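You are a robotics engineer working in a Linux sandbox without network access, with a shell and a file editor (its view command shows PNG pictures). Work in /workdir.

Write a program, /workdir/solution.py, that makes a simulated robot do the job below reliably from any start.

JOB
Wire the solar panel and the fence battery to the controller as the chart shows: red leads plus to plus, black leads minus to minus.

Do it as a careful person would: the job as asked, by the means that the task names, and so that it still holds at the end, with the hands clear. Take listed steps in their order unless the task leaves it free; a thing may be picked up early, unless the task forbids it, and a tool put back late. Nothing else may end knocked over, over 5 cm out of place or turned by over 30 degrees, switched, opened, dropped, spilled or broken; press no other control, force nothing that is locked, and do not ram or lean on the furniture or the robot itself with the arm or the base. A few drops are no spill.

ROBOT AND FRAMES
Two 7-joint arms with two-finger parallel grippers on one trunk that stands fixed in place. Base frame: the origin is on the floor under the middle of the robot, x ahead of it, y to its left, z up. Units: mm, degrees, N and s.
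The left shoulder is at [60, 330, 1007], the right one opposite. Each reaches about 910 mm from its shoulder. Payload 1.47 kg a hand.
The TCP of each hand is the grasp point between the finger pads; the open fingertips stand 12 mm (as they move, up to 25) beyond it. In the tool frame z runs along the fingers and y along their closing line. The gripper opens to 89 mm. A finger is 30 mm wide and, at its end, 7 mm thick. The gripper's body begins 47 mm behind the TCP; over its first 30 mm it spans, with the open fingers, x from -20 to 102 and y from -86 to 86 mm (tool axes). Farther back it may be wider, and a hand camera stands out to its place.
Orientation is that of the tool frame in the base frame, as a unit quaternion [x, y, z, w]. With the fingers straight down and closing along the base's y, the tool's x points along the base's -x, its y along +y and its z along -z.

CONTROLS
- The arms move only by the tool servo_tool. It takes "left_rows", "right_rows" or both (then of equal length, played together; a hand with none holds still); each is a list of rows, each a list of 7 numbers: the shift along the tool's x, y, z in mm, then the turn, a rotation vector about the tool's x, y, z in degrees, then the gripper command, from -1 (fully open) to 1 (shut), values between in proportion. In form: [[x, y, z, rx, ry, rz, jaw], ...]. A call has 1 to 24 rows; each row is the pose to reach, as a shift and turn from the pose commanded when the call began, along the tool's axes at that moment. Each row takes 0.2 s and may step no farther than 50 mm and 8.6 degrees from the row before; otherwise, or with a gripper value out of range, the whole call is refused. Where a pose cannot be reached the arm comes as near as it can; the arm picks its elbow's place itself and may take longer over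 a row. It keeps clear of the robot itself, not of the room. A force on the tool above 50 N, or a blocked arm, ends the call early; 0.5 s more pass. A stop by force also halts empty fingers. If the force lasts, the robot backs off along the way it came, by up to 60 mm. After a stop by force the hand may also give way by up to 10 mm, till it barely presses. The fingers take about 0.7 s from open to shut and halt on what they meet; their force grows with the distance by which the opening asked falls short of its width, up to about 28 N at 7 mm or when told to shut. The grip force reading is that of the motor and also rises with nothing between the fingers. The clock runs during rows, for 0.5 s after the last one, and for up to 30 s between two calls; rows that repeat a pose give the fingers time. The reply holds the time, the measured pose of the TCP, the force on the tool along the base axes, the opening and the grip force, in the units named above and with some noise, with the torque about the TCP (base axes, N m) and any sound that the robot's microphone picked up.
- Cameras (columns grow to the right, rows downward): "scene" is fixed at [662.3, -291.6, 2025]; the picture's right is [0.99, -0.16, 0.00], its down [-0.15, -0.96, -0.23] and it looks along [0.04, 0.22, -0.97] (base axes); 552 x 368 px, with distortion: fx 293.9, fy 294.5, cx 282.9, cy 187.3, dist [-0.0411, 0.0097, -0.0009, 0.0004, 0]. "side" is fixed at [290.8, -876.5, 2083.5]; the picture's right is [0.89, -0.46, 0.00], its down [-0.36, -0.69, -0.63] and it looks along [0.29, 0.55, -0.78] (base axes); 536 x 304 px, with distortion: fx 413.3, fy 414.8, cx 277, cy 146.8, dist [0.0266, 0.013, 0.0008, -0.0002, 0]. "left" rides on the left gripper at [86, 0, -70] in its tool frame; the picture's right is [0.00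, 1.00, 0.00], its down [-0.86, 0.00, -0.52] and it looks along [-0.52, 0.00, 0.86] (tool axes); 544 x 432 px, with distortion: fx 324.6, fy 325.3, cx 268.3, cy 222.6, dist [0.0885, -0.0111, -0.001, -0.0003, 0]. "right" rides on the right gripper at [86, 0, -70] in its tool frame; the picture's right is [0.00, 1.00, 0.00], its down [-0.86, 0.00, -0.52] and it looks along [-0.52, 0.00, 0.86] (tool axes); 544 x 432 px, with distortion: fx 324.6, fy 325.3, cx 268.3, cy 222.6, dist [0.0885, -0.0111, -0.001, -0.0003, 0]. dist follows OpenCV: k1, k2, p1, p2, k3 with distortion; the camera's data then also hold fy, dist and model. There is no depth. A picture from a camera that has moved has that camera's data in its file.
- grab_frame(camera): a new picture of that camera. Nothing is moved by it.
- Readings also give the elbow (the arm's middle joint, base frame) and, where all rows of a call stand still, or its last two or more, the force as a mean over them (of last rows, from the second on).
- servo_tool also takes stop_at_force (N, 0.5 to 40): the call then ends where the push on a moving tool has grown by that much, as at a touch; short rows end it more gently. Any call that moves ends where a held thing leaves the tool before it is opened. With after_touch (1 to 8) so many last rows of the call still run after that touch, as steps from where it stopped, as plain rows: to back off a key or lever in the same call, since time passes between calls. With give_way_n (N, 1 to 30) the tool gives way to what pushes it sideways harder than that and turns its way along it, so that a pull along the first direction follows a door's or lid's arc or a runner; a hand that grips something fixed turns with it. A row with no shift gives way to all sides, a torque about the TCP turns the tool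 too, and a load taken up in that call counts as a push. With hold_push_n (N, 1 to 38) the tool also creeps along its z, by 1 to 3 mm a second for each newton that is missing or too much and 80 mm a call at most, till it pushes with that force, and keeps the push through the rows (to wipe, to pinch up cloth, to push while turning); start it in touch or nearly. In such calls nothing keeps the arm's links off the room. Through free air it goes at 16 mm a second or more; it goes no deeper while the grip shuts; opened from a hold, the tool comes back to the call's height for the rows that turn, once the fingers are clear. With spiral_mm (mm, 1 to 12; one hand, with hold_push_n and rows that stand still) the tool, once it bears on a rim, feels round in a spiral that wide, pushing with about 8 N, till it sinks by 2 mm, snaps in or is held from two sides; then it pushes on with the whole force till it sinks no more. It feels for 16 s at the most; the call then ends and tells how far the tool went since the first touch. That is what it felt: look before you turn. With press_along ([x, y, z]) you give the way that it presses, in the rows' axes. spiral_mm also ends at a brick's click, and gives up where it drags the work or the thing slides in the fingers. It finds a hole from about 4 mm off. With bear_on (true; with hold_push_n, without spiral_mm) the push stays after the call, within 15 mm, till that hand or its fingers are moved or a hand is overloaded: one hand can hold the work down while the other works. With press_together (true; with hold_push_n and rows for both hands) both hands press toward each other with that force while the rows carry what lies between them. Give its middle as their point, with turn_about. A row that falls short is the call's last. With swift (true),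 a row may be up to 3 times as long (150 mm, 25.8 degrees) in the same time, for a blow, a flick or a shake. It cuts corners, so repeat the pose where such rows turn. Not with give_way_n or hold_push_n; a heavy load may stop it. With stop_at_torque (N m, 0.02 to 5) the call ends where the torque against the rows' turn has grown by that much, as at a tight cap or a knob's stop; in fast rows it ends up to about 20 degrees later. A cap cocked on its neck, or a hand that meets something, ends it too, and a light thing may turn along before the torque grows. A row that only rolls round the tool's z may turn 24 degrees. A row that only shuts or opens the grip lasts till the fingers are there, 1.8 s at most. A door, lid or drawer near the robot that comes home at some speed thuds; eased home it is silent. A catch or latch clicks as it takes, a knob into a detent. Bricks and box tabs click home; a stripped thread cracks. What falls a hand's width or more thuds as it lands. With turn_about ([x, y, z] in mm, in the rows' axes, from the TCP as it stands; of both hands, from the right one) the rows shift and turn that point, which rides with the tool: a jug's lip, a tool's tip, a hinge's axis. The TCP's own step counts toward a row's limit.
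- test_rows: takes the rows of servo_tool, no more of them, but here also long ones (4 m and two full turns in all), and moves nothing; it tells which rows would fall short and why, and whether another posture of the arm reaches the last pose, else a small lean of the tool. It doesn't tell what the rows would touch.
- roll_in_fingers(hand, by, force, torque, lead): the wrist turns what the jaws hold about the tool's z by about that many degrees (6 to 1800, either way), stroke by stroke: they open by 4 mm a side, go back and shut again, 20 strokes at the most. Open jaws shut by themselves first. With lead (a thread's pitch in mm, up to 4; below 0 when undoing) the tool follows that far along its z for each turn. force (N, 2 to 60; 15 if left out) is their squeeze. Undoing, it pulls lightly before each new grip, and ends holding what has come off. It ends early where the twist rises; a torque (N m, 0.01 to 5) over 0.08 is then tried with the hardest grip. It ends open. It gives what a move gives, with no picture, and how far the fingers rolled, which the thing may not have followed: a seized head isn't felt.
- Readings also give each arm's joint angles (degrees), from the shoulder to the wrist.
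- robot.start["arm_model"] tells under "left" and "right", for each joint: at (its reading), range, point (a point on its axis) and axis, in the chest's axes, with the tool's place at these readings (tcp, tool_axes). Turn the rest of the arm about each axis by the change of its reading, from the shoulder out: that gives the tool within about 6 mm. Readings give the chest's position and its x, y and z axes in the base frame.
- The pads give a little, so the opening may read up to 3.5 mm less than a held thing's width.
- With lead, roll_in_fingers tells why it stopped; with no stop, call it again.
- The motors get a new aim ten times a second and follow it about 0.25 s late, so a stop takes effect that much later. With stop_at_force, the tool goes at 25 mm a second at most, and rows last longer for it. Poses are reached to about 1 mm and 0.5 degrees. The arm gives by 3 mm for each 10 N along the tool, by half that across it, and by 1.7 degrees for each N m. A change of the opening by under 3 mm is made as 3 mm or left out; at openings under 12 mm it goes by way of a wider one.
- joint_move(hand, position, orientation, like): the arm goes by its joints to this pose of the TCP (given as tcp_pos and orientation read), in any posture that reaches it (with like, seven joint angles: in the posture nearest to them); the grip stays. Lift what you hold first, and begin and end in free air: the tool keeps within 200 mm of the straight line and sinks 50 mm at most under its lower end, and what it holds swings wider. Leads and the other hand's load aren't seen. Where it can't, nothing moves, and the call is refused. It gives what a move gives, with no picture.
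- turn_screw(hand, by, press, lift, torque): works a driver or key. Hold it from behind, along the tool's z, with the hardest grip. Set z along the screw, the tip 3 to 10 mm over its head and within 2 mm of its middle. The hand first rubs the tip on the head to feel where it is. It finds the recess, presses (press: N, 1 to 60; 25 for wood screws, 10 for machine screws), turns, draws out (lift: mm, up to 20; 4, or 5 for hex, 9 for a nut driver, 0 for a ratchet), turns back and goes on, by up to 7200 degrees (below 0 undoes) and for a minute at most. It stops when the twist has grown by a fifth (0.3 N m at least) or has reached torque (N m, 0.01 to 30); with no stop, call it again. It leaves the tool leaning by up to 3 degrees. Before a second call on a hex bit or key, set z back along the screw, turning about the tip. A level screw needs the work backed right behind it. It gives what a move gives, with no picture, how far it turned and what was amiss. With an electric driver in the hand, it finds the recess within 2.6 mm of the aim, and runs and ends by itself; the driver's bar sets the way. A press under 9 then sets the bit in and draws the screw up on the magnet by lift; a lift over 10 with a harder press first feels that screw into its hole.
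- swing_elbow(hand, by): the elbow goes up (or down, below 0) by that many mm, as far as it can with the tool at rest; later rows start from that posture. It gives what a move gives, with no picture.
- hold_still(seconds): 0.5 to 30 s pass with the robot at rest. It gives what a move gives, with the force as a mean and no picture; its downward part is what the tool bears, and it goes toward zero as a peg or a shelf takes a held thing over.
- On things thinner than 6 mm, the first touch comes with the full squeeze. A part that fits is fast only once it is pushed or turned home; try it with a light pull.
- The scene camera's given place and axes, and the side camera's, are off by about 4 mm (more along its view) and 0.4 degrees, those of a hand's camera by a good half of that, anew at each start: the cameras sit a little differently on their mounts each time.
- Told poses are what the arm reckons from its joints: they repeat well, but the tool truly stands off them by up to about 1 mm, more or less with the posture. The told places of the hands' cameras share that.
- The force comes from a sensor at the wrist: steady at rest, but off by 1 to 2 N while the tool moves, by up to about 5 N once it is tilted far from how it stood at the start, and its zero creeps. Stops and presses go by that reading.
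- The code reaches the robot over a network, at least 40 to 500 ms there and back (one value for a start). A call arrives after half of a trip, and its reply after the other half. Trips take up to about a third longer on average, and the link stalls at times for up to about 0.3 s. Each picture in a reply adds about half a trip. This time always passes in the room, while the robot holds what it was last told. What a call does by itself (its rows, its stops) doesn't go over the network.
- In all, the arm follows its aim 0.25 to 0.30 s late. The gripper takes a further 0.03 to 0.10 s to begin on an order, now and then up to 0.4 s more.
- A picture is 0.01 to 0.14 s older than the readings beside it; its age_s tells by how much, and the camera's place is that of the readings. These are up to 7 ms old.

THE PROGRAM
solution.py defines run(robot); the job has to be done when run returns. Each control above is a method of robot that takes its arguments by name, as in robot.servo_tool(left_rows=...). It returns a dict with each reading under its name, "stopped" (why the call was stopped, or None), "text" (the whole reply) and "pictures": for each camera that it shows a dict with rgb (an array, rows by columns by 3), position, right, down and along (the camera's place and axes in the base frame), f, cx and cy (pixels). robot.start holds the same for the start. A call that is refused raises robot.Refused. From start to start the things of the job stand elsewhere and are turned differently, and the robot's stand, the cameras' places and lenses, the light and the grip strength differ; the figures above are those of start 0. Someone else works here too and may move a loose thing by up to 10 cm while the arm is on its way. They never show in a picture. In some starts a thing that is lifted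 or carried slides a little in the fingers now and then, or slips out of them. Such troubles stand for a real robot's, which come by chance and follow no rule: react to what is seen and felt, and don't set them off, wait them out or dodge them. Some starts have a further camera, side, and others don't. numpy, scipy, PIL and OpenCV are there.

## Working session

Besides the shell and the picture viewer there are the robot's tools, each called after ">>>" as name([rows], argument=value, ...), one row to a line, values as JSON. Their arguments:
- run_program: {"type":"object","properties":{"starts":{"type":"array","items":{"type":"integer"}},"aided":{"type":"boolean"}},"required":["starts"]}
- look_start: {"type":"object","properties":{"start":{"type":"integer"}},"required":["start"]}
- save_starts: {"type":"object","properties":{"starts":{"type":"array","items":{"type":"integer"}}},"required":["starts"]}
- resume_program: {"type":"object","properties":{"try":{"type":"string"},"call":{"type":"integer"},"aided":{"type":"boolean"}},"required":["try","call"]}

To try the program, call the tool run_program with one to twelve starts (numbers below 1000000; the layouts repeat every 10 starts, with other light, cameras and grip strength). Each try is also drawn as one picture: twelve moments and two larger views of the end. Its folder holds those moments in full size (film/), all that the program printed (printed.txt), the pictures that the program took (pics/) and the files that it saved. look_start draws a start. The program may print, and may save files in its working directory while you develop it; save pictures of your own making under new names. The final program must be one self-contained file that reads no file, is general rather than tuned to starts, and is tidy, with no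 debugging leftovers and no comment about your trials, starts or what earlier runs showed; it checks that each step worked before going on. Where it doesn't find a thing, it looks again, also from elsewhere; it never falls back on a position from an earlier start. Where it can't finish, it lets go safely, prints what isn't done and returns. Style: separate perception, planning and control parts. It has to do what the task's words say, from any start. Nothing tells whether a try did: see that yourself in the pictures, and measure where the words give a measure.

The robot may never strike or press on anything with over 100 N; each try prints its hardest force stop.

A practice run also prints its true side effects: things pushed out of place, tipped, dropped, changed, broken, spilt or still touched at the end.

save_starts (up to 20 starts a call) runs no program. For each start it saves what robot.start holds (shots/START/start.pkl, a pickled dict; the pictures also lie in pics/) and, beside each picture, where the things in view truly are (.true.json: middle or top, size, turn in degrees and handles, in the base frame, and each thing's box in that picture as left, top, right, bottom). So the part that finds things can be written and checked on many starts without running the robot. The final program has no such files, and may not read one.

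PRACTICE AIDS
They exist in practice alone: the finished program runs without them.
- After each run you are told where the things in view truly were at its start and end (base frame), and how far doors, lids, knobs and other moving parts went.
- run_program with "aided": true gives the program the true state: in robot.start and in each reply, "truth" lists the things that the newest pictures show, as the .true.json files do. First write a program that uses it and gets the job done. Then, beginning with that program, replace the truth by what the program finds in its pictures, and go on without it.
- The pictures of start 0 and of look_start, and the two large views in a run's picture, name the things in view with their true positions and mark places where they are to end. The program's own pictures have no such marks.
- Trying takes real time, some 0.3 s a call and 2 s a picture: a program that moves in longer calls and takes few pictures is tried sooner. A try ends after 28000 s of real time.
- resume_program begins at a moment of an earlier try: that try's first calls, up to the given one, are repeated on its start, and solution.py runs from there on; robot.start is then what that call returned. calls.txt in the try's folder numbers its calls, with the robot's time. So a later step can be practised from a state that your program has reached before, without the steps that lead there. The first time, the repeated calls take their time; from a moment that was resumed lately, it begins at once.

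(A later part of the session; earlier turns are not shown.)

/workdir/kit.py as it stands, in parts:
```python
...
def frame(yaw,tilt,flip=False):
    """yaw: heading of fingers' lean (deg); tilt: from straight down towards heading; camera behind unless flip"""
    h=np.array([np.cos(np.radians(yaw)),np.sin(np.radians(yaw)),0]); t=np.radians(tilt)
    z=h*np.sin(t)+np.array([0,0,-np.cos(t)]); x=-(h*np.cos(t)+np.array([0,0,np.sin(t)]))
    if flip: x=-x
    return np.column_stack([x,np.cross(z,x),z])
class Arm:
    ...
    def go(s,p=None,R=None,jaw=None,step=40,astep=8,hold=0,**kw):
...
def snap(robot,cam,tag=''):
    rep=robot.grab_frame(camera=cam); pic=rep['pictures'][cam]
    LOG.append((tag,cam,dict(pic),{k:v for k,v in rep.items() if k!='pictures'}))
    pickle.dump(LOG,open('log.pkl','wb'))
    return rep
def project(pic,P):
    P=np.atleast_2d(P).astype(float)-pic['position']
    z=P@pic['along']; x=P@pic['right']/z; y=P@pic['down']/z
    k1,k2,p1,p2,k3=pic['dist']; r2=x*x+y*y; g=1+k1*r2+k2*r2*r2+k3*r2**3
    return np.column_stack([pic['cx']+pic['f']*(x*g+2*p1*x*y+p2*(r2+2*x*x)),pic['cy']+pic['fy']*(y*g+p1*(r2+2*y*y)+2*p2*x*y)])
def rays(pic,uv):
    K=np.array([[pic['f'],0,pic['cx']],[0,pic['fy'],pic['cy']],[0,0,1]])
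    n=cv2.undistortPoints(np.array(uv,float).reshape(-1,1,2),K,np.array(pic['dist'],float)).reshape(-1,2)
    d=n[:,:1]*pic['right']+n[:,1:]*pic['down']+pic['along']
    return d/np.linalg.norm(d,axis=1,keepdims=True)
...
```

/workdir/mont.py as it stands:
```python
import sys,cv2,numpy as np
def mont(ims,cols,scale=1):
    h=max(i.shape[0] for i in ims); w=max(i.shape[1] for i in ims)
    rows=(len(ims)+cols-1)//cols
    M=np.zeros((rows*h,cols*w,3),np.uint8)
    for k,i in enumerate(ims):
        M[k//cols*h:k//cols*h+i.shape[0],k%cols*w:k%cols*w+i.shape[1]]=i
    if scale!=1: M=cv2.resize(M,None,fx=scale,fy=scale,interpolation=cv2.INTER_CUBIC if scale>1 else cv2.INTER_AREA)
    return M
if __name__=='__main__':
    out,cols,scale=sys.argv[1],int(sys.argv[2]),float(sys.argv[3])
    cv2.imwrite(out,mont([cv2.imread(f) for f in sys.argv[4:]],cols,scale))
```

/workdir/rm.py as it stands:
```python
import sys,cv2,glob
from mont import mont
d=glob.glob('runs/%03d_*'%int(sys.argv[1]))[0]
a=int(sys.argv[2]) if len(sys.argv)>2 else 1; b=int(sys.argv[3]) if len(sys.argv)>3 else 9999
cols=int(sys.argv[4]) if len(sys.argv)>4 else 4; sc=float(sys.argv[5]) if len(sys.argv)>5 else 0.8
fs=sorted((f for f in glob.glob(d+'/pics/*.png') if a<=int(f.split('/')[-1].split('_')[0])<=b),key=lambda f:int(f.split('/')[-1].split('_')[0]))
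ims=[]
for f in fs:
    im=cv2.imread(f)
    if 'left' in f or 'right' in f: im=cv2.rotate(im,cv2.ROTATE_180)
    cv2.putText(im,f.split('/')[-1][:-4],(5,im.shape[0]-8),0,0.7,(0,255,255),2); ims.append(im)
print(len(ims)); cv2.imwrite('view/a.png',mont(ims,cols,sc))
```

>>> run_program(starts=[1], aided=true)

```text
start 1: the program ran to its end; ended at 100 s after 64 calls; force stops 0; side effects: none; picture: runs/003_start1/film.png
truly, at the start (base frame, mm): red lead middle [770.0, 485.0, 743.0]; red plug middle [881.0, 474.0, 747.0], turned -110.0 degrees; red plug middle [863.0, 423.0, 747.0], turned -110.0 degrees; black lead middle [542.0, 328.0, 743.0]; black plug middle [641.0, 377.0, 747.0], turned -78.0 degrees; black plug middle [652.0, 324.0, 747.0], turned -78.0 degrees; red lead middle [615.0, -298.0, 743.0]; red plug middle [726.0, -301.0, 747.0], turned -106.0 degrees; red plug middle [712.0, -353.0, 747.0], turned -106.0 degrees; black lead middle [665.0, -406.0, 743.0]; black plug middle [775.0, -414.0, 747.0], turned -108.0 degrees; black plug middle [759.0, -465.0, 747.0], turned -108.0 degrees; fence battery middle [749.0, -187.0, 793.0], turned -101.0 degrees
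truly, at the end (base frame, mm): red lead middle [770.0, 485.0, 743.0]; red plug middle [881.0, 474.0, 747.0], turned -110.0 degrees; red plug middle [863.0, 423.0, 747.0], turned -110.0 degrees; black lead middle [601.0, 142.0, 767.0]; black plug middle [687.0, 70.0, 778.0], turned -91.0 degrees; black plug middle [687.0, 220.0, 778.0], turned -89.0 degrees; red lead middle [615.0, -298.0, 743.0]; red plug middle [726.0, -301.0, 747.0], turned -106.0 degrees; red plug middle [712.0, -353.0, 747.0], turned -106.0 degrees; black lead middle [665.0, -406.0, 743.0]; black plug middle [775.0, -414.0, 747.0], turned -108.0 degrees; black plug middle [759.0, -465.0, 747.0], turned -108.0 degrees; fence battery middle [749.0, -187.0, 793.0], turned -101.0 degrees
7.9 | None | []
push4 t 77.2 p [674.4  69.5 797. ] f [-3.5 -2.  -0.4] tq [-0.02, 0.01, -0.07] w 14.0 27.9 | None | []
push5 t 79.1 p [675.7  69.4 797. ] f [-8.  -0.8  1.7] tq [0.0, 0.0, -0.03] w 14.0 28.1 | None | []
push6 t 81.0 p [676.7  69.2 797.4] f [-11.8   0.    2.8] tq [0.02, 0.08, -0.01] w 14.0 28.0 | None | []
pushed [('red plu', [881.0, 474.0, 747.0], -110.0, 90), ('red plu', [863.0, 423.0, 747.0], -110.0, 90), ('black p', [682.0, 70.0, 778.0], -90.0, 89), ('black p', [687.0, 220.0, 778.0], -89.0, 90)]
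    [('red lea', [[722.0, 524.0, 742.0], [704.0, 478.0, 742.0], [840.0, 432.0, 747.0], [858.0, 483.0, 747.0]]), ('black l', [[541.0, 146.0, 766.0], [543.0, 138.0, 753.0], [657.0, 69.0, 778.0], [662.0, 220.0, 778.0]])]
spiral t 90.8 p [682.   70.  797.8] f [-2.  -0.5  0.1] tq [0.0, -0.01, -0.01] w 14.0 27.7 | stopped in row 3 (left hand): it sank and bears again, or is held from two sides; the commanded pose is now the measured one | ['the left tool went since the first touch: [5.3, 0.8, 0.5]', 'heard: snap', 'stopped in row 3 (left hand): it sank and bears again, or is held from two sides; the commanded pose is now the measured one']
spiral [('red plu', [881.0, 474.0, 747.0], -110.0, 90), ('red plu', [863.0, 423.0, 747.0], -110.0, 90), ('black p', [687.0, 70.0, 779.0], -90.0, 88), ('black p', [687.0, 220.0, 778.0], -89.0, 90)]
    [('red lea', [[722.0, 524.0, 742.0], [704.0, 478.0, 742.0], [840.0, 432.0, 747.0], [858.0, 483.0, 747.0]]), ('black l', [[662.0, 220.0, 778.0], [545.0, 143.0, 765.0], [546.0, 135.0, 753.0], [662.0, 70.0, 779.0]])]
pull t 92.9 p [681.9  70.1 797.7] f [ 4.7 -1.9 -2.5] tq [0.0, -0.09, -0.05] w 14.0 28.0 | None | []
done [('red plu', [881.0, 474.0, 747.0], -110.0, 90), ('red plu', [863.0, 423.0, 747.0], -110.0, 90), ('black p', [687.0, 70.0, 778.0], -91.0, 89), ('black p', [687.0, 220.0, 778.0], -89.0, 90)]
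    [('red lea', [[722.0, 524.0, 742.0], [704.0, 478.0, 742.0], [840.0, 432.0, 747.0], [858.0, 483.0, 747.0]]), ('black l', [[662.0, 220.0, 778.0], [545.0, 144.0, 765.0], [546.0, 135.0, 753.0], [662.0, 70.0, 779.0]])]
end [('red plu', [881.0, 474.0, 747.0], -110.0, 90), ('red plu', [863.0, 423.0, 747.0], -110.0, 90), ('black p', [687.0, 70.0, 778.0], -91.0, 89), ('black p', [687.0, 220.0, 778.0], -89.0, 90)]
    [('red lea', [[722.0, 524.0, 742.0], [704.0, 478.0, 742.0], [840.0, 432.0, 747.0], [858.0, 483.0, 747.0]]), ('black l', [[662.0, 220.0, 778.0], [545.0, 144.0, 765.0], [546.0, 135.0, 753.0], [662.0, 70.0, 779.0]])]
```

```bash
cd /workdir; sed "s/('red plu[^)]*), //g; s/('red lea[^)]*), //g" runs/003_start1/printed.txt | cut -c1-420; python3 rm.py 3
```

```text
down t 6.9 p [647.3 322.5 767.1] f [-0.1  0.1  0.1] tq [-0.02, -0.02, 0.0] w 30.8 0.2 | None | []
shut t 8.6 p [647.4 323.  767.4] f [0.2 0.1 0. ] tq [-0.01, 0.03, 0.0] w 14.0 27.7 | None | []
lift [('black p', [641.0, 377.0, 747.0], -78.0, 90), ('black p', [652.0, 324.0, 779.0], -78.0, 90)]
    [('black l', [[617.0, 372.0, 747.0], [480.0, 336.0, 740.0], [497.0, 290.0, 743.0], [627.0, 319.0, 779.0]])]
mid [('black p', [641.0, 376.0, 747.0], -75.0, 90), ('black p', [645.0, 282.0, 778.0], -78.0, 90)]
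    [('black l', [[617.0, 370.0, 747.0], [481.0, 326.0, 739.0], [496.0, 270.0, 744.0], [620.0, 276.0, 778.0]])]
pre [('black p', [642.0, 374.0, 747.0], -62.0, 90), ('black p', [657.0, 222.0, 779.0], -90.0, 90)]
    [('black l', [[620.0, 362.0, 747.0], [495.0, 299.0, 741.0], [508.0, 237.0, 746.0], [632.0, 221.0, 779.0]])]
near t 15.6 p [664.5 221.3 798.8] f [-0.1  0.2 -0.4] tq [-0.02, -0.01, 0.0] w 14.0 28.0 | None | []
push1 t 17.5 p [666.7 221.2 798.4] f [-0.2  0.2 -0.2] tq [-0.02, -0.02, 0.0] w 14.0 28.2 | None | []
push2 t 19.2 p [669.5 221.1 798.1] f [-1.9 -1.5 -0.6] tq [-0.04, 0.04, -0.05] w 14.0 28.0 | None | []
push3 t 20.9 p [671.7 220.4 798. ] f [-3.2 -1.6 -1.1] tq [-0.03, 0.1, -0.05] w 14.0 28.0 | None | []
push4 t 22.6 p [674.9 220.7 798. ] f [-2.9 -2.1 -1.7] tq [-0.04, 0.08, -0.06] w 14.0 27.5 | None | []
push5 t 24.2 p [676.1 220.4 798. ] f [-6.5 -1.7  0.5] tq [-0.03, 0.11, -0.06] w 14.0 27.8 | None | []
push6 t 25.9 p [677.7 220.5 798.1] f [-12.4  -0.8   2.5] tq [-0.01, 0.15, -0.03] w 14.0 28.2 | None | []
pushed [('black p', [642.0, 373.0, 747.0], -57.0, 90), ('black p', [682.0, 221.0, 778.0], -90.0, 90)]
    [('black l', [[621.0, 360.0, 747.0], [506.0, 281.0, 742.0], [530.0, 223.0, 749.0], [657.0, 221.0, 778.0]])]
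spiral t 42.2 p [682.7 220.3 798.5] f [-2.4 -0.1 -2.2] tq [0.01, 0.06, -0.01] w 14.0 27.5 | stopped in row 3 (left hand): it sank and bears again, or is held from two sides; the commanded pose is now the measured one | ['the left tool went since the first touch: [5.0, -0.2, 0.3]', 'heard: snap', 'stopped in row 3 (left hand): it sank and bears again, or is held from two sides; the commanded pose is now the measured o
spiral [('black p', [642.0, 373.0, 747.0], -55.0, 90), ('black p', [687.0, 220.0, 778.0], -90.0, 89)]
    [('black l', [[622.0, 359.0, 747.0], [512.0, 281.0, 742.0], [530.0, 222.0, 749.0], [662.0, 220.0, 779.0]])]
pull t 44.3 p [682.5 220.2 798.3] f [ 6.2 -0.2 -4.1] tq [-0.01, -0.07, -0.02] w 14.0 27.4 | None | []
done [('black p', [642.0, 373.0, 747.0], -55.0, 90), ('black p', [687.0, 220.0, 778.0], -90.0, 90)]
    [('black l', [[622.0, 359.0, 747.0], [512.0, 281.0, 742.0], [530.0, 222.0, 748.0], [662.0, 220.0, 778.0]])]
end [('black p', [642.0, 373.0, 747.0], -55.0, 90), ('black p', [687.0, 220.0, 778.0], -90.0, 90)]
    [('black l', [[622.0, 359.0, 747.0], [512.0, 281.0, 742.0], [530.0, 222.0, 748.0], [662.0, 220.0, 778.0]])]
down t 54.4 p [638.1 369.8 766.4] f [ 0.1 -0.3  0. ] tq [0.05, 0.03, 0.01] w 30.8 0.1 | None | []
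shut t 55.9 p [638.  369.7 766.3] f [ 0.2 -0.3  0. ] tq [0.04, 0.04, 0.01] w 14.0 27.4 | None | []
lift [('black p', [642.0, 373.0, 818.0], -55.0, 90), ('black p', [687.0, 220.0, 778.0], -90.0, 90)]
    [('black l', [[622.0, 359.0, 818.0], [514.0, 287.0, 766.0], [534.0, 228.0, 757.0], [662.0, 220.0, 778.0]])]
mid [('black p', [595.0, 224.0, 820.0], -55.0, 90), ('black p', [687.0, 220.0, 778.0], -90.0, 90)]
    [('black l', [[662.0, 220.0, 778.0], [499.0, 156.0, 768.0], [526.0, 124.0, 742.0], [662.0, 220.0, 778.0]])]
mid [('black p', [604.0, 73.0, 820.0], -55.0, 90), ('black p', [687.0, 220.0, 778.0], -90.0, 90)]
    [('black l', [[662.0, 220.0, 778.0], [507.0, 101.0, 776.0], [561.0, 48.0, 815.0], [662.0, 220.0, 778.0]])]
pre [('black p', [657.0, 71.0, 778.0], -90.0, 90), ('black p', [687.0, 220.0, 778.0], -90.0, 90)]
    [('black l', [[536.0, 155.0, 761.0], [534.0, 143.0, 747.0], [632.0, 71.0, 778.0], [662.0, 220.0, 778.0]])]
near t 69.6 p [663.2  70.8 797.2] f [-0.1  0.  -0.2] tq [0.03, 0.0, -0.01] w 14.0 27.9 | None | []
push1 t 71.7 p [666.1  70.  797.7] f [-0.2 -0.2 -0.1] tq [0.06, -0.02, -0.01] w 14.0 28.0 | None | []
push2 t 73.5 p [668.4  70.1 797. ] f [-2.1 -1.3 -0.5] tq [0.0, 0.03, -0.05] w 14.0 28.1 | None | []
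push3 t 75.4 p [671.1  69.3 797.2] f [-3.9 -1.7  0.1] tq [0.0, 0.05, -0.06] w 14.0 27.9 | None | []
push4 t 77.2 p [674.4  69.5 797. ] f [-3.5 -2.  -0.4] tq [-0.02, 0.01, -0.07] w 14.0 27.9 | None | []
push5 t 79.1 p [675.7  69.4 797. ] f [-8.  -0.8  1.7] tq [0.0, 0.0, -0.03] w 14.0 28.1 | None | []
push6 t 81.0 p [676.7  69.2 797.4] f [-11.8   0.    2.8] tq [0.02, 0.08, -0.01] w 14.0 28.0 | None | []
pushed [('black p', [682.0, 70.0, 778.0], -90.0, 89), ('black p', [687.0, 220.0, 778.0], -89.0, 90)]
    [('black l', [[541.0, 146.0, 766.0], [543.0, 138.0, 753.0], [657.0, 69.0, 778.0], [662.0, 220.0, 778.0]])]
spiral t 90.8 p [682.   70.  797.8] f [-2.  -0.5  0.1] tq [0.0, -0.01, -0.01] w 14.0 27.7 | stopped in row 3 (left hand): it sank and bears again, or is held from two sides; the commanded pose is now the measured one | ['the left tool went since the first touch: [5.3, 0.8, 0.5]', 'heard: snap', 'stopped in row 3 (left hand): it sank and bears again, or is held from two sides; the commanded pose is now the measured on
spiral [('black p', [687.0, 70.0, 779.0], -90.0, 88), ('black p', [687.0, 220.0, 778.0], -89.0, 90)]
    [('black l', [[662.0, 220.0, 778.0], [545.0, 143.0, 765.0], [546.0, 135.0, 753.0], [662.0, 70.0, 779.0]])]
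pull t 92.9 p [681.9  70.1 797.7] f [ 4.7 -1.9 -2.5] tq [0.0, -0.09, -0.05] w 14.0 28.0 | None | []
done [('black p', [687.0, 70.0, 778.0], -91.0, 89), ('black p', [687.0, 220.0, 778.0], -89.0, 90)]
    [('black l', [[662.0, 220.0, 778.0], [545.0, 144.0, 765.0], [546.0, 135.0, 753.0], [662.0, 70.0, 779.0]])]
end [('black p', [687.0, 70.0, 778.0], -91.0, 89), ('black p', [687.0, 220.0, 778.0], -89.0, 90)]
    [('black l', [[662.0, 220.0, 778.0], [545.0, 144.0, 765.0], [546.0, 135.0, 753.0], [662.0, 70.0, 779.0]])]
25
```

View /workdir/view/a.png

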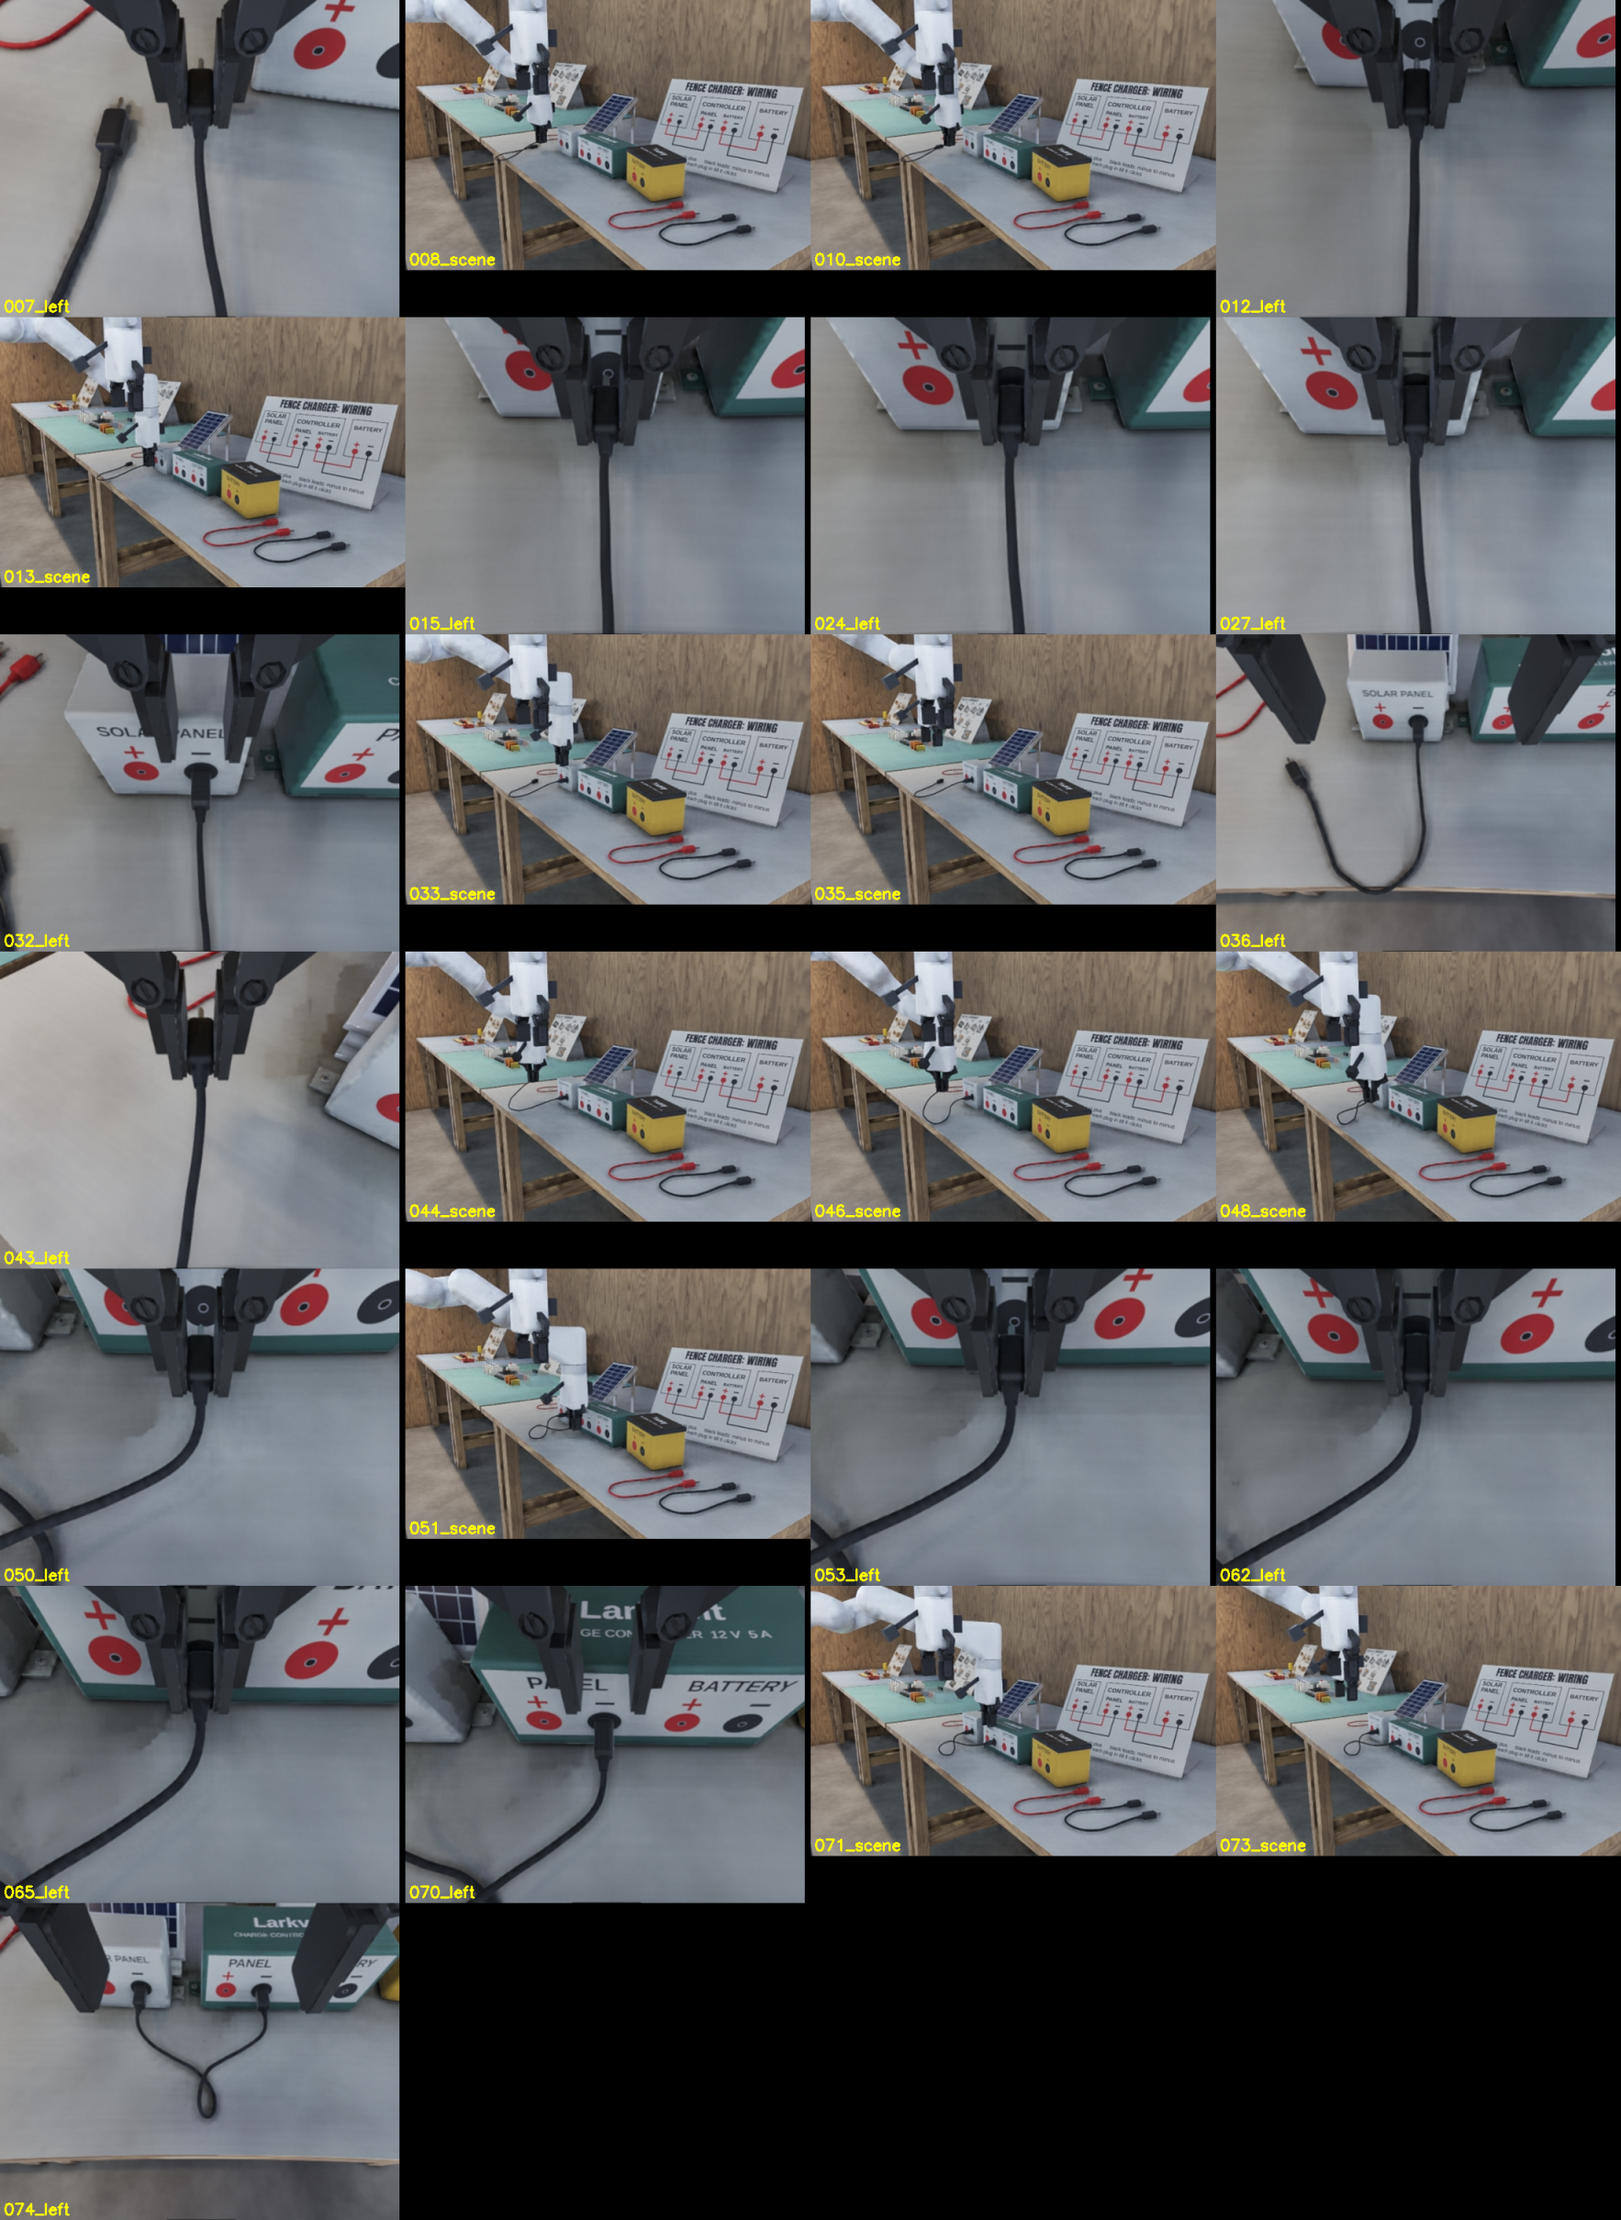

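```bash
cd /workdir; cat > exp3.py <<'E'
def brief(A,tag):
    r=A.rep; print(tag,'t',r['time_s'],'p',A.p,'f',A.f,'tq',r[A.n+'_torque'],'w',A.w,r[A.n+'_finger_force'],'|',r['stopped'],'|',[l for l in r['text'].split('\n') if l.startswith(('heard','the'))])
def bat(robot):
    rep=snap(robot,'scene'); print([(t['centre'],t['yaw'],t['tilt']) for t in rep['truth'] if 'batt' in t['name']])
def run(robot):
    L=Arm(robot,'left'); R=Arm(robot,'right')
    R.go([480,-100,1000],frame(0,0),jaw=0.3)
    L.go([480,120,1000],frame(-90,55)); snap(robot,'left','side'); print(R.p,R.R)
    R.go(R=frame(-90,0)); snap(robot,'left','front'); print(R.p,R.R)
    R.go(jaw=0.6,hold=3); snap(robot,'left','front')
    R.go(jaw=-1,hold=3); snap(robot,'left','front')
    R.go([400,-400,1050],frame(0,0))
    L.go([500,250,1000],frame(0,0))
    L.go([700,480,950],frame(-80,25)); snap(robot,'left')
    L.go([700,250,1050],frame(0,15)); snap(robot,'left')
    L.go([650,50,1000],frame(0,10)); snap(robot,'left')
    yaw=-54; u=np.array([np.cos(np.radians(yaw)),np.sin(np.radians(yaw)),0]); c=np.array([618,-66,0])
    p=c-u*(75.5+35)
    L.go([*p[:2],900],frame(yaw,15),jaw=-0.3)
    L.go([*p[:2],795],step=20); bat(robot)
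    p=L.cp
    for k in range(1,8):
        L.go(p+u*20*k,step=5); brief(L,'push'); bat(robot)
        if L.rep['stopped']: break
    L.go(L.cp-u*20); L.go(L.cp+[0,0,150]); bat(robot)
E
cat kit.py exp3.py > solution.py
```

```text
(no output)
```

>>> run_program(starts=[4], aided=true)

```text
start 4: the program ran to its end; ended at 43 s after 33 calls; force stops 0; side effects: none; picture: runs/004_start4/film.png
truly, at the start (base frame, mm): red lead middle [716.0, 513.0, 743.0]; red plug middle [821.0, 549.0, 747.0], turned -85.0 degrees; red plug middle [825.0, 495.0, 747.0], turned -85.0 degrees; black lead middle [545.0, 313.0, 743.0]; black plug middle [643.0, 365.0, 747.0], turned -76.0 degrees; black plug middle [656.0, 312.0, 747.0], turned -76.0 degrees; red lead middle [605.0, -337.0, 743.0]; red plug middle [708.0, -294.0, 747.0], turned -81.0 degrees; red plug middle [716.0, -347.0, 747.0], turned -81.0 degrees; black lead middle [567.0, -494.0, 743.0]; black plug middle [648.0, -418.0, 747.0], turned -61.0 degrees; black plug middle [674.0, -466.0, 747.0], turned -61.0 degrees; fence battery middle [618.0, -66.0, 793.0], turned -54.0 degrees
truly, at the end (base frame, mm): red lead middle [716.0, 513.0, 743.0]; red plug middle [821.0, 549.0, 747.0], turned -85.0 degrees; red plug middle [825.0, 495.0, 747.0], turned -85.0 degrees; black lead middle [545.0, 313.0, 743.0]; black plug middle [643.0, 365.0, 747.0], turned -76.0 degrees; black plug middle [656.0, 312.0, 747.0], turned -76.0 degrees; red lead middle [605.0, -337.0, 743.0]; red plug middle [708.0, -294.0, 747.0], turned -81.0 degrees; red plug middle [716.0, -347.0, 747.0], turned -81.0 degrees; black lead middle [567.0, -494.0, 743.0]; black plug middle [648.0, -418.0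, 747.0], turned -61.0 degrees; black plug middle [674.0, -466.0, 747.0], turned -61.0 degrees; fence battery middle [659.0, -119.0, 793.0], turned -54.0 degrees
[ 480.2 -100.   999.5] [[-0.99999    -0.00200798 -0.00399596]
 [-0.00199198  0.99999    -0.00400396]
 [ 0.00400396 -0.00399596 -0.999984  ]]
[ 480. -100. 1000.] [[ 0.00141642  0.99999001 -0.00423926]
 [ 0.999998   -0.00141042  0.00141642]
 [ 0.00141042 -0.00424126 -0.99999001]]
[([618.0, -66.0, 793.0], -54.0, 0)]
push t 30.4 p [563.3   9.6 793.9] f [-5.4  6.8  1.2] tq [0.08, 0.06, -0.27] w 58.4 1.1 | None | []
[([618.0, -66.0, 793.0], -54.0, 0)]
push t 32.7 p [572.5  -4.2 793.3] f [-14.9  17.3   4.8] tq [0.22, 0.18, -0.27] w 55.3 6.4 | None | []
[([628.0, -79.0, 793.0], -54.0, 0)]
push t 35.6 p [586.5 -19.5 792.1] f [-9.6 14.2  0. ] tq [0.31, 0.2, -0.06] w 57.7 0.1 | None | []
[([641.0, -95.0, 793.0], -54.0, 0)]
push t 37.7 p [598.2 -35.4 791.8] f [-11.   14.4   0.8] tq [0.3, 0.11, -0.06] w 58.1 0.5 | None | []
[([653.0, -111.0, 793.0], -54.0, 0)]
push t 39.2 p [603.9 -42.5 791.9] f [-0.2 -0.1 -0.6] tq [0.0, -0.06, 0.02] w 57.7 0.0 | stopped in row 4 (left hand): the held thing left the tool; the commanded pose is now the measured one | []
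[([659.0, -119.0, 793.0], -54.0, 0)]
[([659.0, -119.0, 793.0], -54.0, 0)]
```

```bash
cd /workdir; cat > m2.py <<'E'
from kit import *
from mont import mont
log=pickle.load(open('runs/004_start4/log.pkl','rb'))
pics=[l[2] for l in log]
def rect(pic,o,ex,ey,w,h,s):
    u,v=np.meshgrid(np.arange(w*s)/s,np.arange(h*s)/s)
    P=np.array(o)+u[...,None]*np.array(ex)+v[...,None]*np.array(ey)
    m=project(pic,P.reshape(-1,3)).reshape(h*s,w*s,2).astype(np.float32)
    return cv2.remap(pic['rgb'][...,::-1],m[...,0],m[...,1],cv2.INTER_CUBIC)
def grid(im,s,step=20):
    im=im.copy()
    for k in range(0,im.shape[1],step*s): im[::4,k]=(0,255,0)
    for k in range(0,im.shape[0],step*s): im[k,::4]=(0,255,0)
    return im
ims=[grid(rect(pics[i],[600,-100,1180],[-1,0,0],[0,0,-1],260,220,2),2) for i in range(4)]
ims+=[cv2.rotate(pics[i]['rgb'][...,::-1],cv2.ROTATE_180) for i in (0,1,4,5,6)]
cv2.imwrite('view/a.png',mont(ims,3))
E
python3 m2.py
```

```text
(no output)
```

View /workdir/view/a.png

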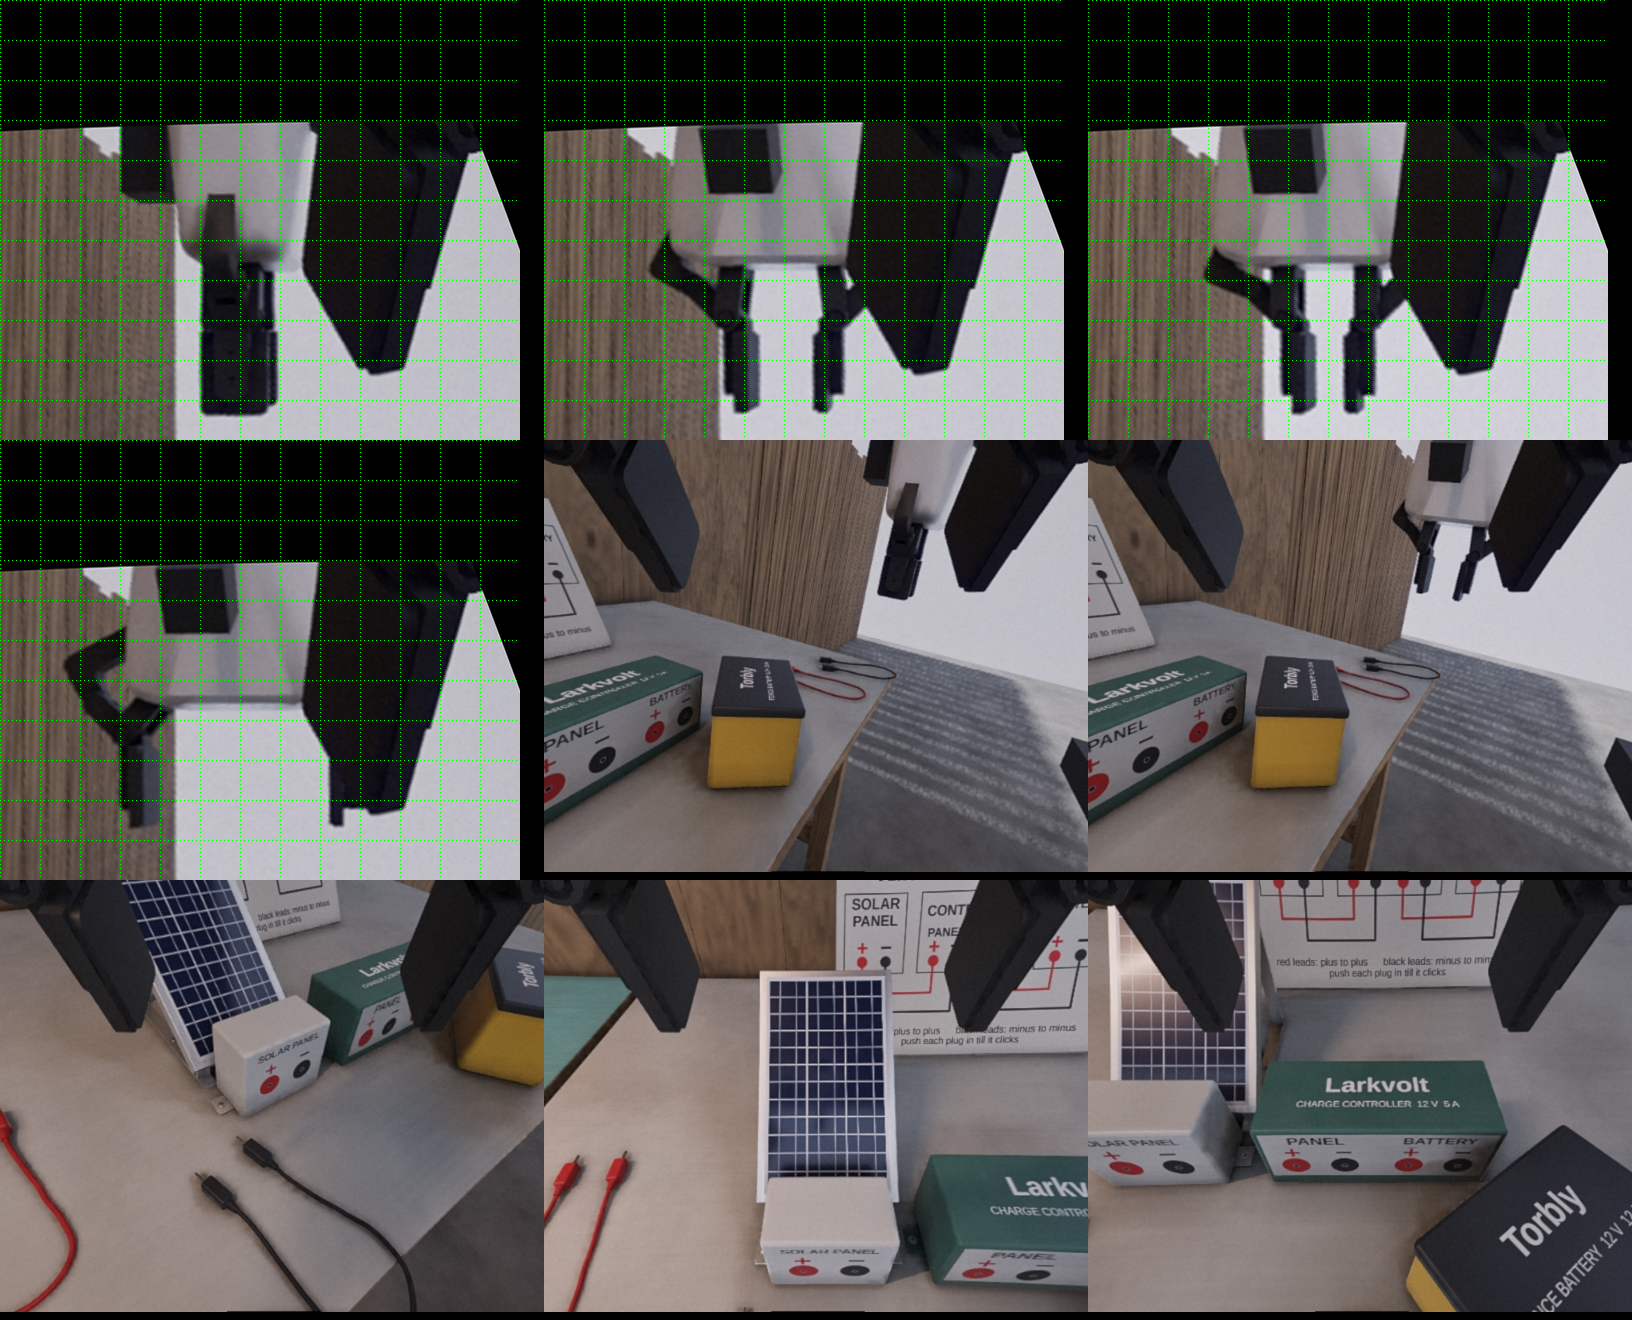

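```bash
cd /workdir; cat > m3.py <<'E'
from kit import *
from mont import mont
log=pickle.load(open('runs/004_start4/log.pkl','rb'))
pics=[l[2] for l in log]
def un(u,v): return (543-u,431-v)
def tri(obs):
    A=np.zeros((3,3));b=np.zeros(3)
    for i,uv in obs:
        d=rays(pics[i],[un(*uv)])[0]; M=np.eye(3)-np.outer(d,d); A+=M; b+=M@pics[i]['position']
    P=np.linalg.solve(A,b); return P.round(1),[np.round(project(pics[i],P)[0]-un(*uv),1) for i,uv in obs]
def box(im,pic,lo,hi,col=(0,255,0)):
    import itertools
    for a in range(3):
        for s,t in itertools.product((0,1),(0,1)):
            p=np.zeros((20,3)); p[:,a]=np.linspace(lo[a],hi[a],20); b,c=[(1,2),(0,2),(0,1)][a]
            p[:,b]=(lo,hi)[s][b]; p[:,c]=(lo,hi)[t][c]
            cv2.polylines(im,[(project(pic,p)*16).astype(np.int32)],False,col,1,cv2.LINE_AA,4)
def draw(pic,rot=True):
    im=pic['rgb'][...,::-1].copy()
    box(im,pic,(700,-75,740),(790,155,825)); box(im,pic,(700,188,740),(750,298,830),(255,0,255))
    P=np.array([[755,168,760],[755,318,760],[945,318,950],[945,168,950],[755,168,760]])
    cv2.polylines(im,[(project(pic,P)*16).astype(np.int32)],False,(0,255,255),1,cv2.LINE_AA,4)
    for y in (265.5,220.5,115,70,10,-35):
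        cv2.circle(im,tuple((project(pic,[700,y,778])[0]*16).astype(int)),30,(0,255,0),1,cv2.LINE_AA,4)
    return cv2.rotate(im,cv2.ROTATE_180) if rot else im
ims=[draw(pics[i]) for i in (4,5,6)]
for s in (0,3,6,7,8,9):
    d=pickle.load(open(f'shots/{s}/start.pkl','rb')); ims.append(draw(d['pictures']['left' if s!=9 else 'scene'],s!=9))
cv2.imwrite('view/a.png',mont(ims,3))
E
python3 m3.py
```

```text
(no output)
```

View /workdir/view/a.png

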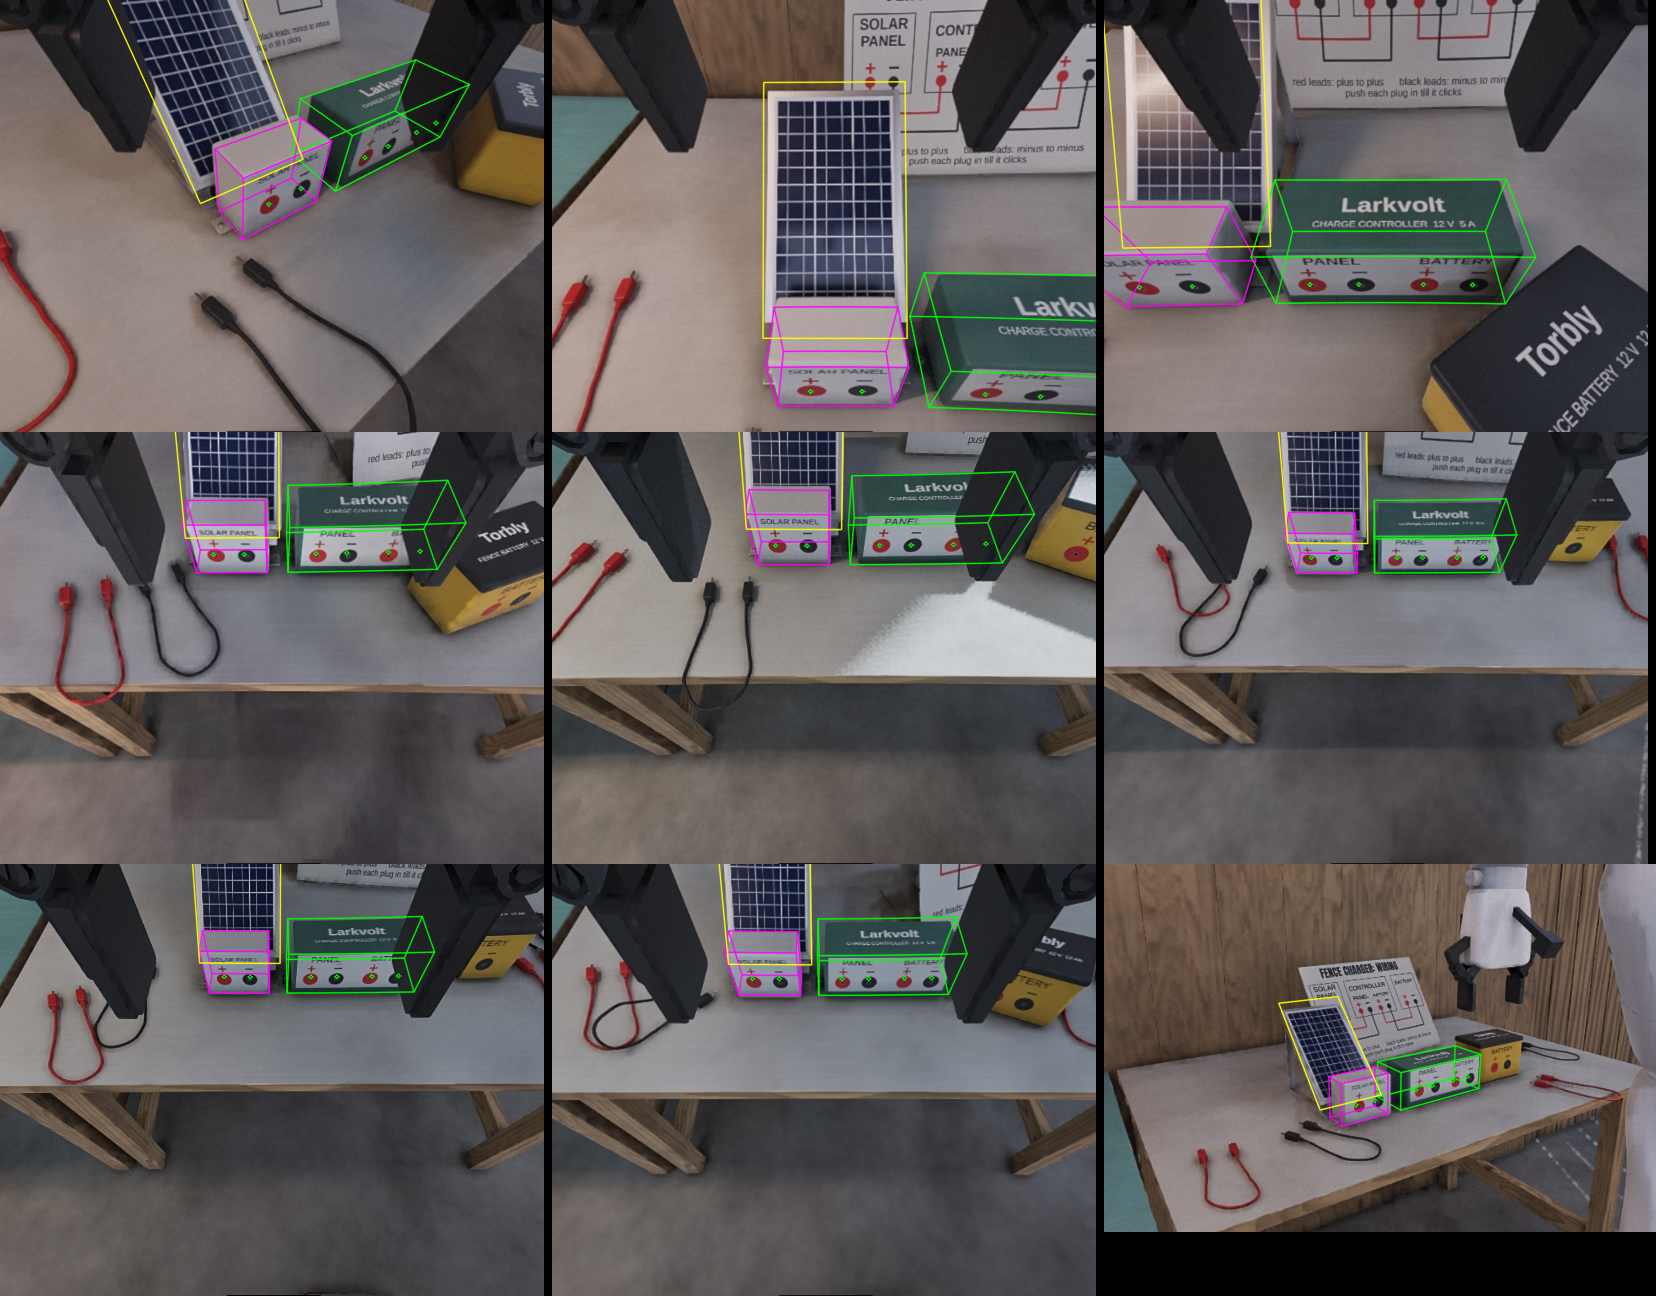

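```bash
cd /workdir; cat > exp4.py <<'E'
def show(robot,tag,cams=('scene',)):
    for c in cams: rep=snap(robot,c,tag)
    print('  ',tag,[(t['centre'],t.get('yaw'),t.get('tilt')) for t in rep['truth'] if 'red plug' in t['name'] and t['centre'][1]>-50])
    return rep['truth']
def brief(A,tag):
    r=A.rep; print(tag,'t',r['time_s'],'p',A.p,'f',A.f,'w',A.w,'q',np.round(A.q).astype(int),'|',(r['stopped'] or '')[20:80],'|',[l for l in r['text'].split('\n') if l.startswith(('heard','the'))])
def tcp_for(c,yaw,tilt):
    R=frame(yaw,tilt,True); h=np.array([np.cos(np.radians(yaw)),np.sin(np.radians(yaw)),0])
    t=np.radians(tilt)
    corner=np.array(c,float)+h*(8-30*np.cos(t))+[0,0,-5.5]
    return corner-R@[-15,0,25],R
def pick(robot,A,c,yaw,tilt):
    p,R=tcp_for(c,yaw,tilt)
    A.go([*p[:2],860],R,jaw=0.3); brief(A,'above'); snap(robot,A.n)
    A.go(p+[0,0,15]); A.go(p,step=6,stop_at_force=5); brief(A,'down'); snap(robot,A.n)
    A.go(jaw=1,hold=2); brief(A,'shut'); snap(robot,A.n)
def probe(robot,A,s,tilt,off,look=False):
    p,R=tcp_for(np.array(s,float)+[-27,*off],0,tilt)
    A.go(p+[-6,0,0],R,step=15,astep=4,hold=1); 
    if look: brief(A,'near'); show(robot,'near',('left',))
    A.go(p+[7,0,0],step=1,stop_at_force=7); brief(A,'probe %s depth %.1f'%(off,A.p[0]-p[0]))
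    if look: show(robot,'probe',('left',))
    return p,R
def run(robot):
    L=Arm(robot,'left')
    L.go([480,300,1000],frame(90,0)); L.go(R=frame(0,0,True)); brief(L,'flip')
    L.go([650,400,950],frame(0,40,True)); brief(L,'tilt'); snap(robot,'left')
    pick(robot,L,[863,423,747],-20,45)
    L.go(L.cp+[0,0,31],step=10); show(robot,'lift',('left',))
    p,R=tcp_for([600,400,778],0,45); L.go(p,R,step=15); brief(L,'c1'); show(robot,'mid')
    p,R=tcp_for([600,115,778],0,45); L.go(p,R,step=15); brief(L,'c2'); show(robot,'mid',('left','scene'))
    s=[700,115,778]
    for off in [(0,0),(0,1.5),(0,-1.5),(0,2.5),(0,-2.5),(0,-4),(1.5,0),(-1.5,0),(2.5,0),(-2.5,0)]:
        p,R=probe(robot,L,s,45,off,off in[(0,0),(0,-4)]); L.go(L.cp+[-10,0,0],step=3)
    p,R=probe(robot,L,s,45,(0,4))
    L.go(hold=2,hold_push_n=20,spiral_mm=6,press_along=list(R.T@[1,0,0])); brief(L,'spiral')
    show(robot,'spiral',('left',))
    L.go(L.p+[-4,0,0],step=1,hold=2); brief(L,'pull')
    L.go(jaw=0.45,hold=2); L.go(L.p+[-30,0,60],step=15); t=show(robot,'done',('left','scene'))
    b=[x for x in t if x['name']=='red plug' and x['centre'][1]>0 and x['centre'][2]<760][0]
    L.go([560,300,900])
    pick(robot,L,b['centre'],b['yaw']+90,25)
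    L.go(L.cp+[0,0,40],step=10); show(robot,'lift',('left','scene'))
    p,R=tcp_for([600,265.5,778],0,25); L.go(p,R,step=15,astep=4); brief(L,'c1'); show(robot,'mid',('left','scene'))
    p,R=probe(robot,L,[700,265.5,778],25,(0,0),True)
    L.go(p+[22,0,0],step=1,stop_at_force=25); brief(L,'push'); show(robot,'pushed',('left',))
    L.go(L.p+[-4,0,0],step=1,hold=2); brief(L,'pull')
    L.go(jaw=0.45,hold=2); L.go(L.p+[-30,0,60],step=15); t=show(robot,'done',('left','scene'))
E
cat kit.py exp4.py > solution.py
```

```text
(no output)
```

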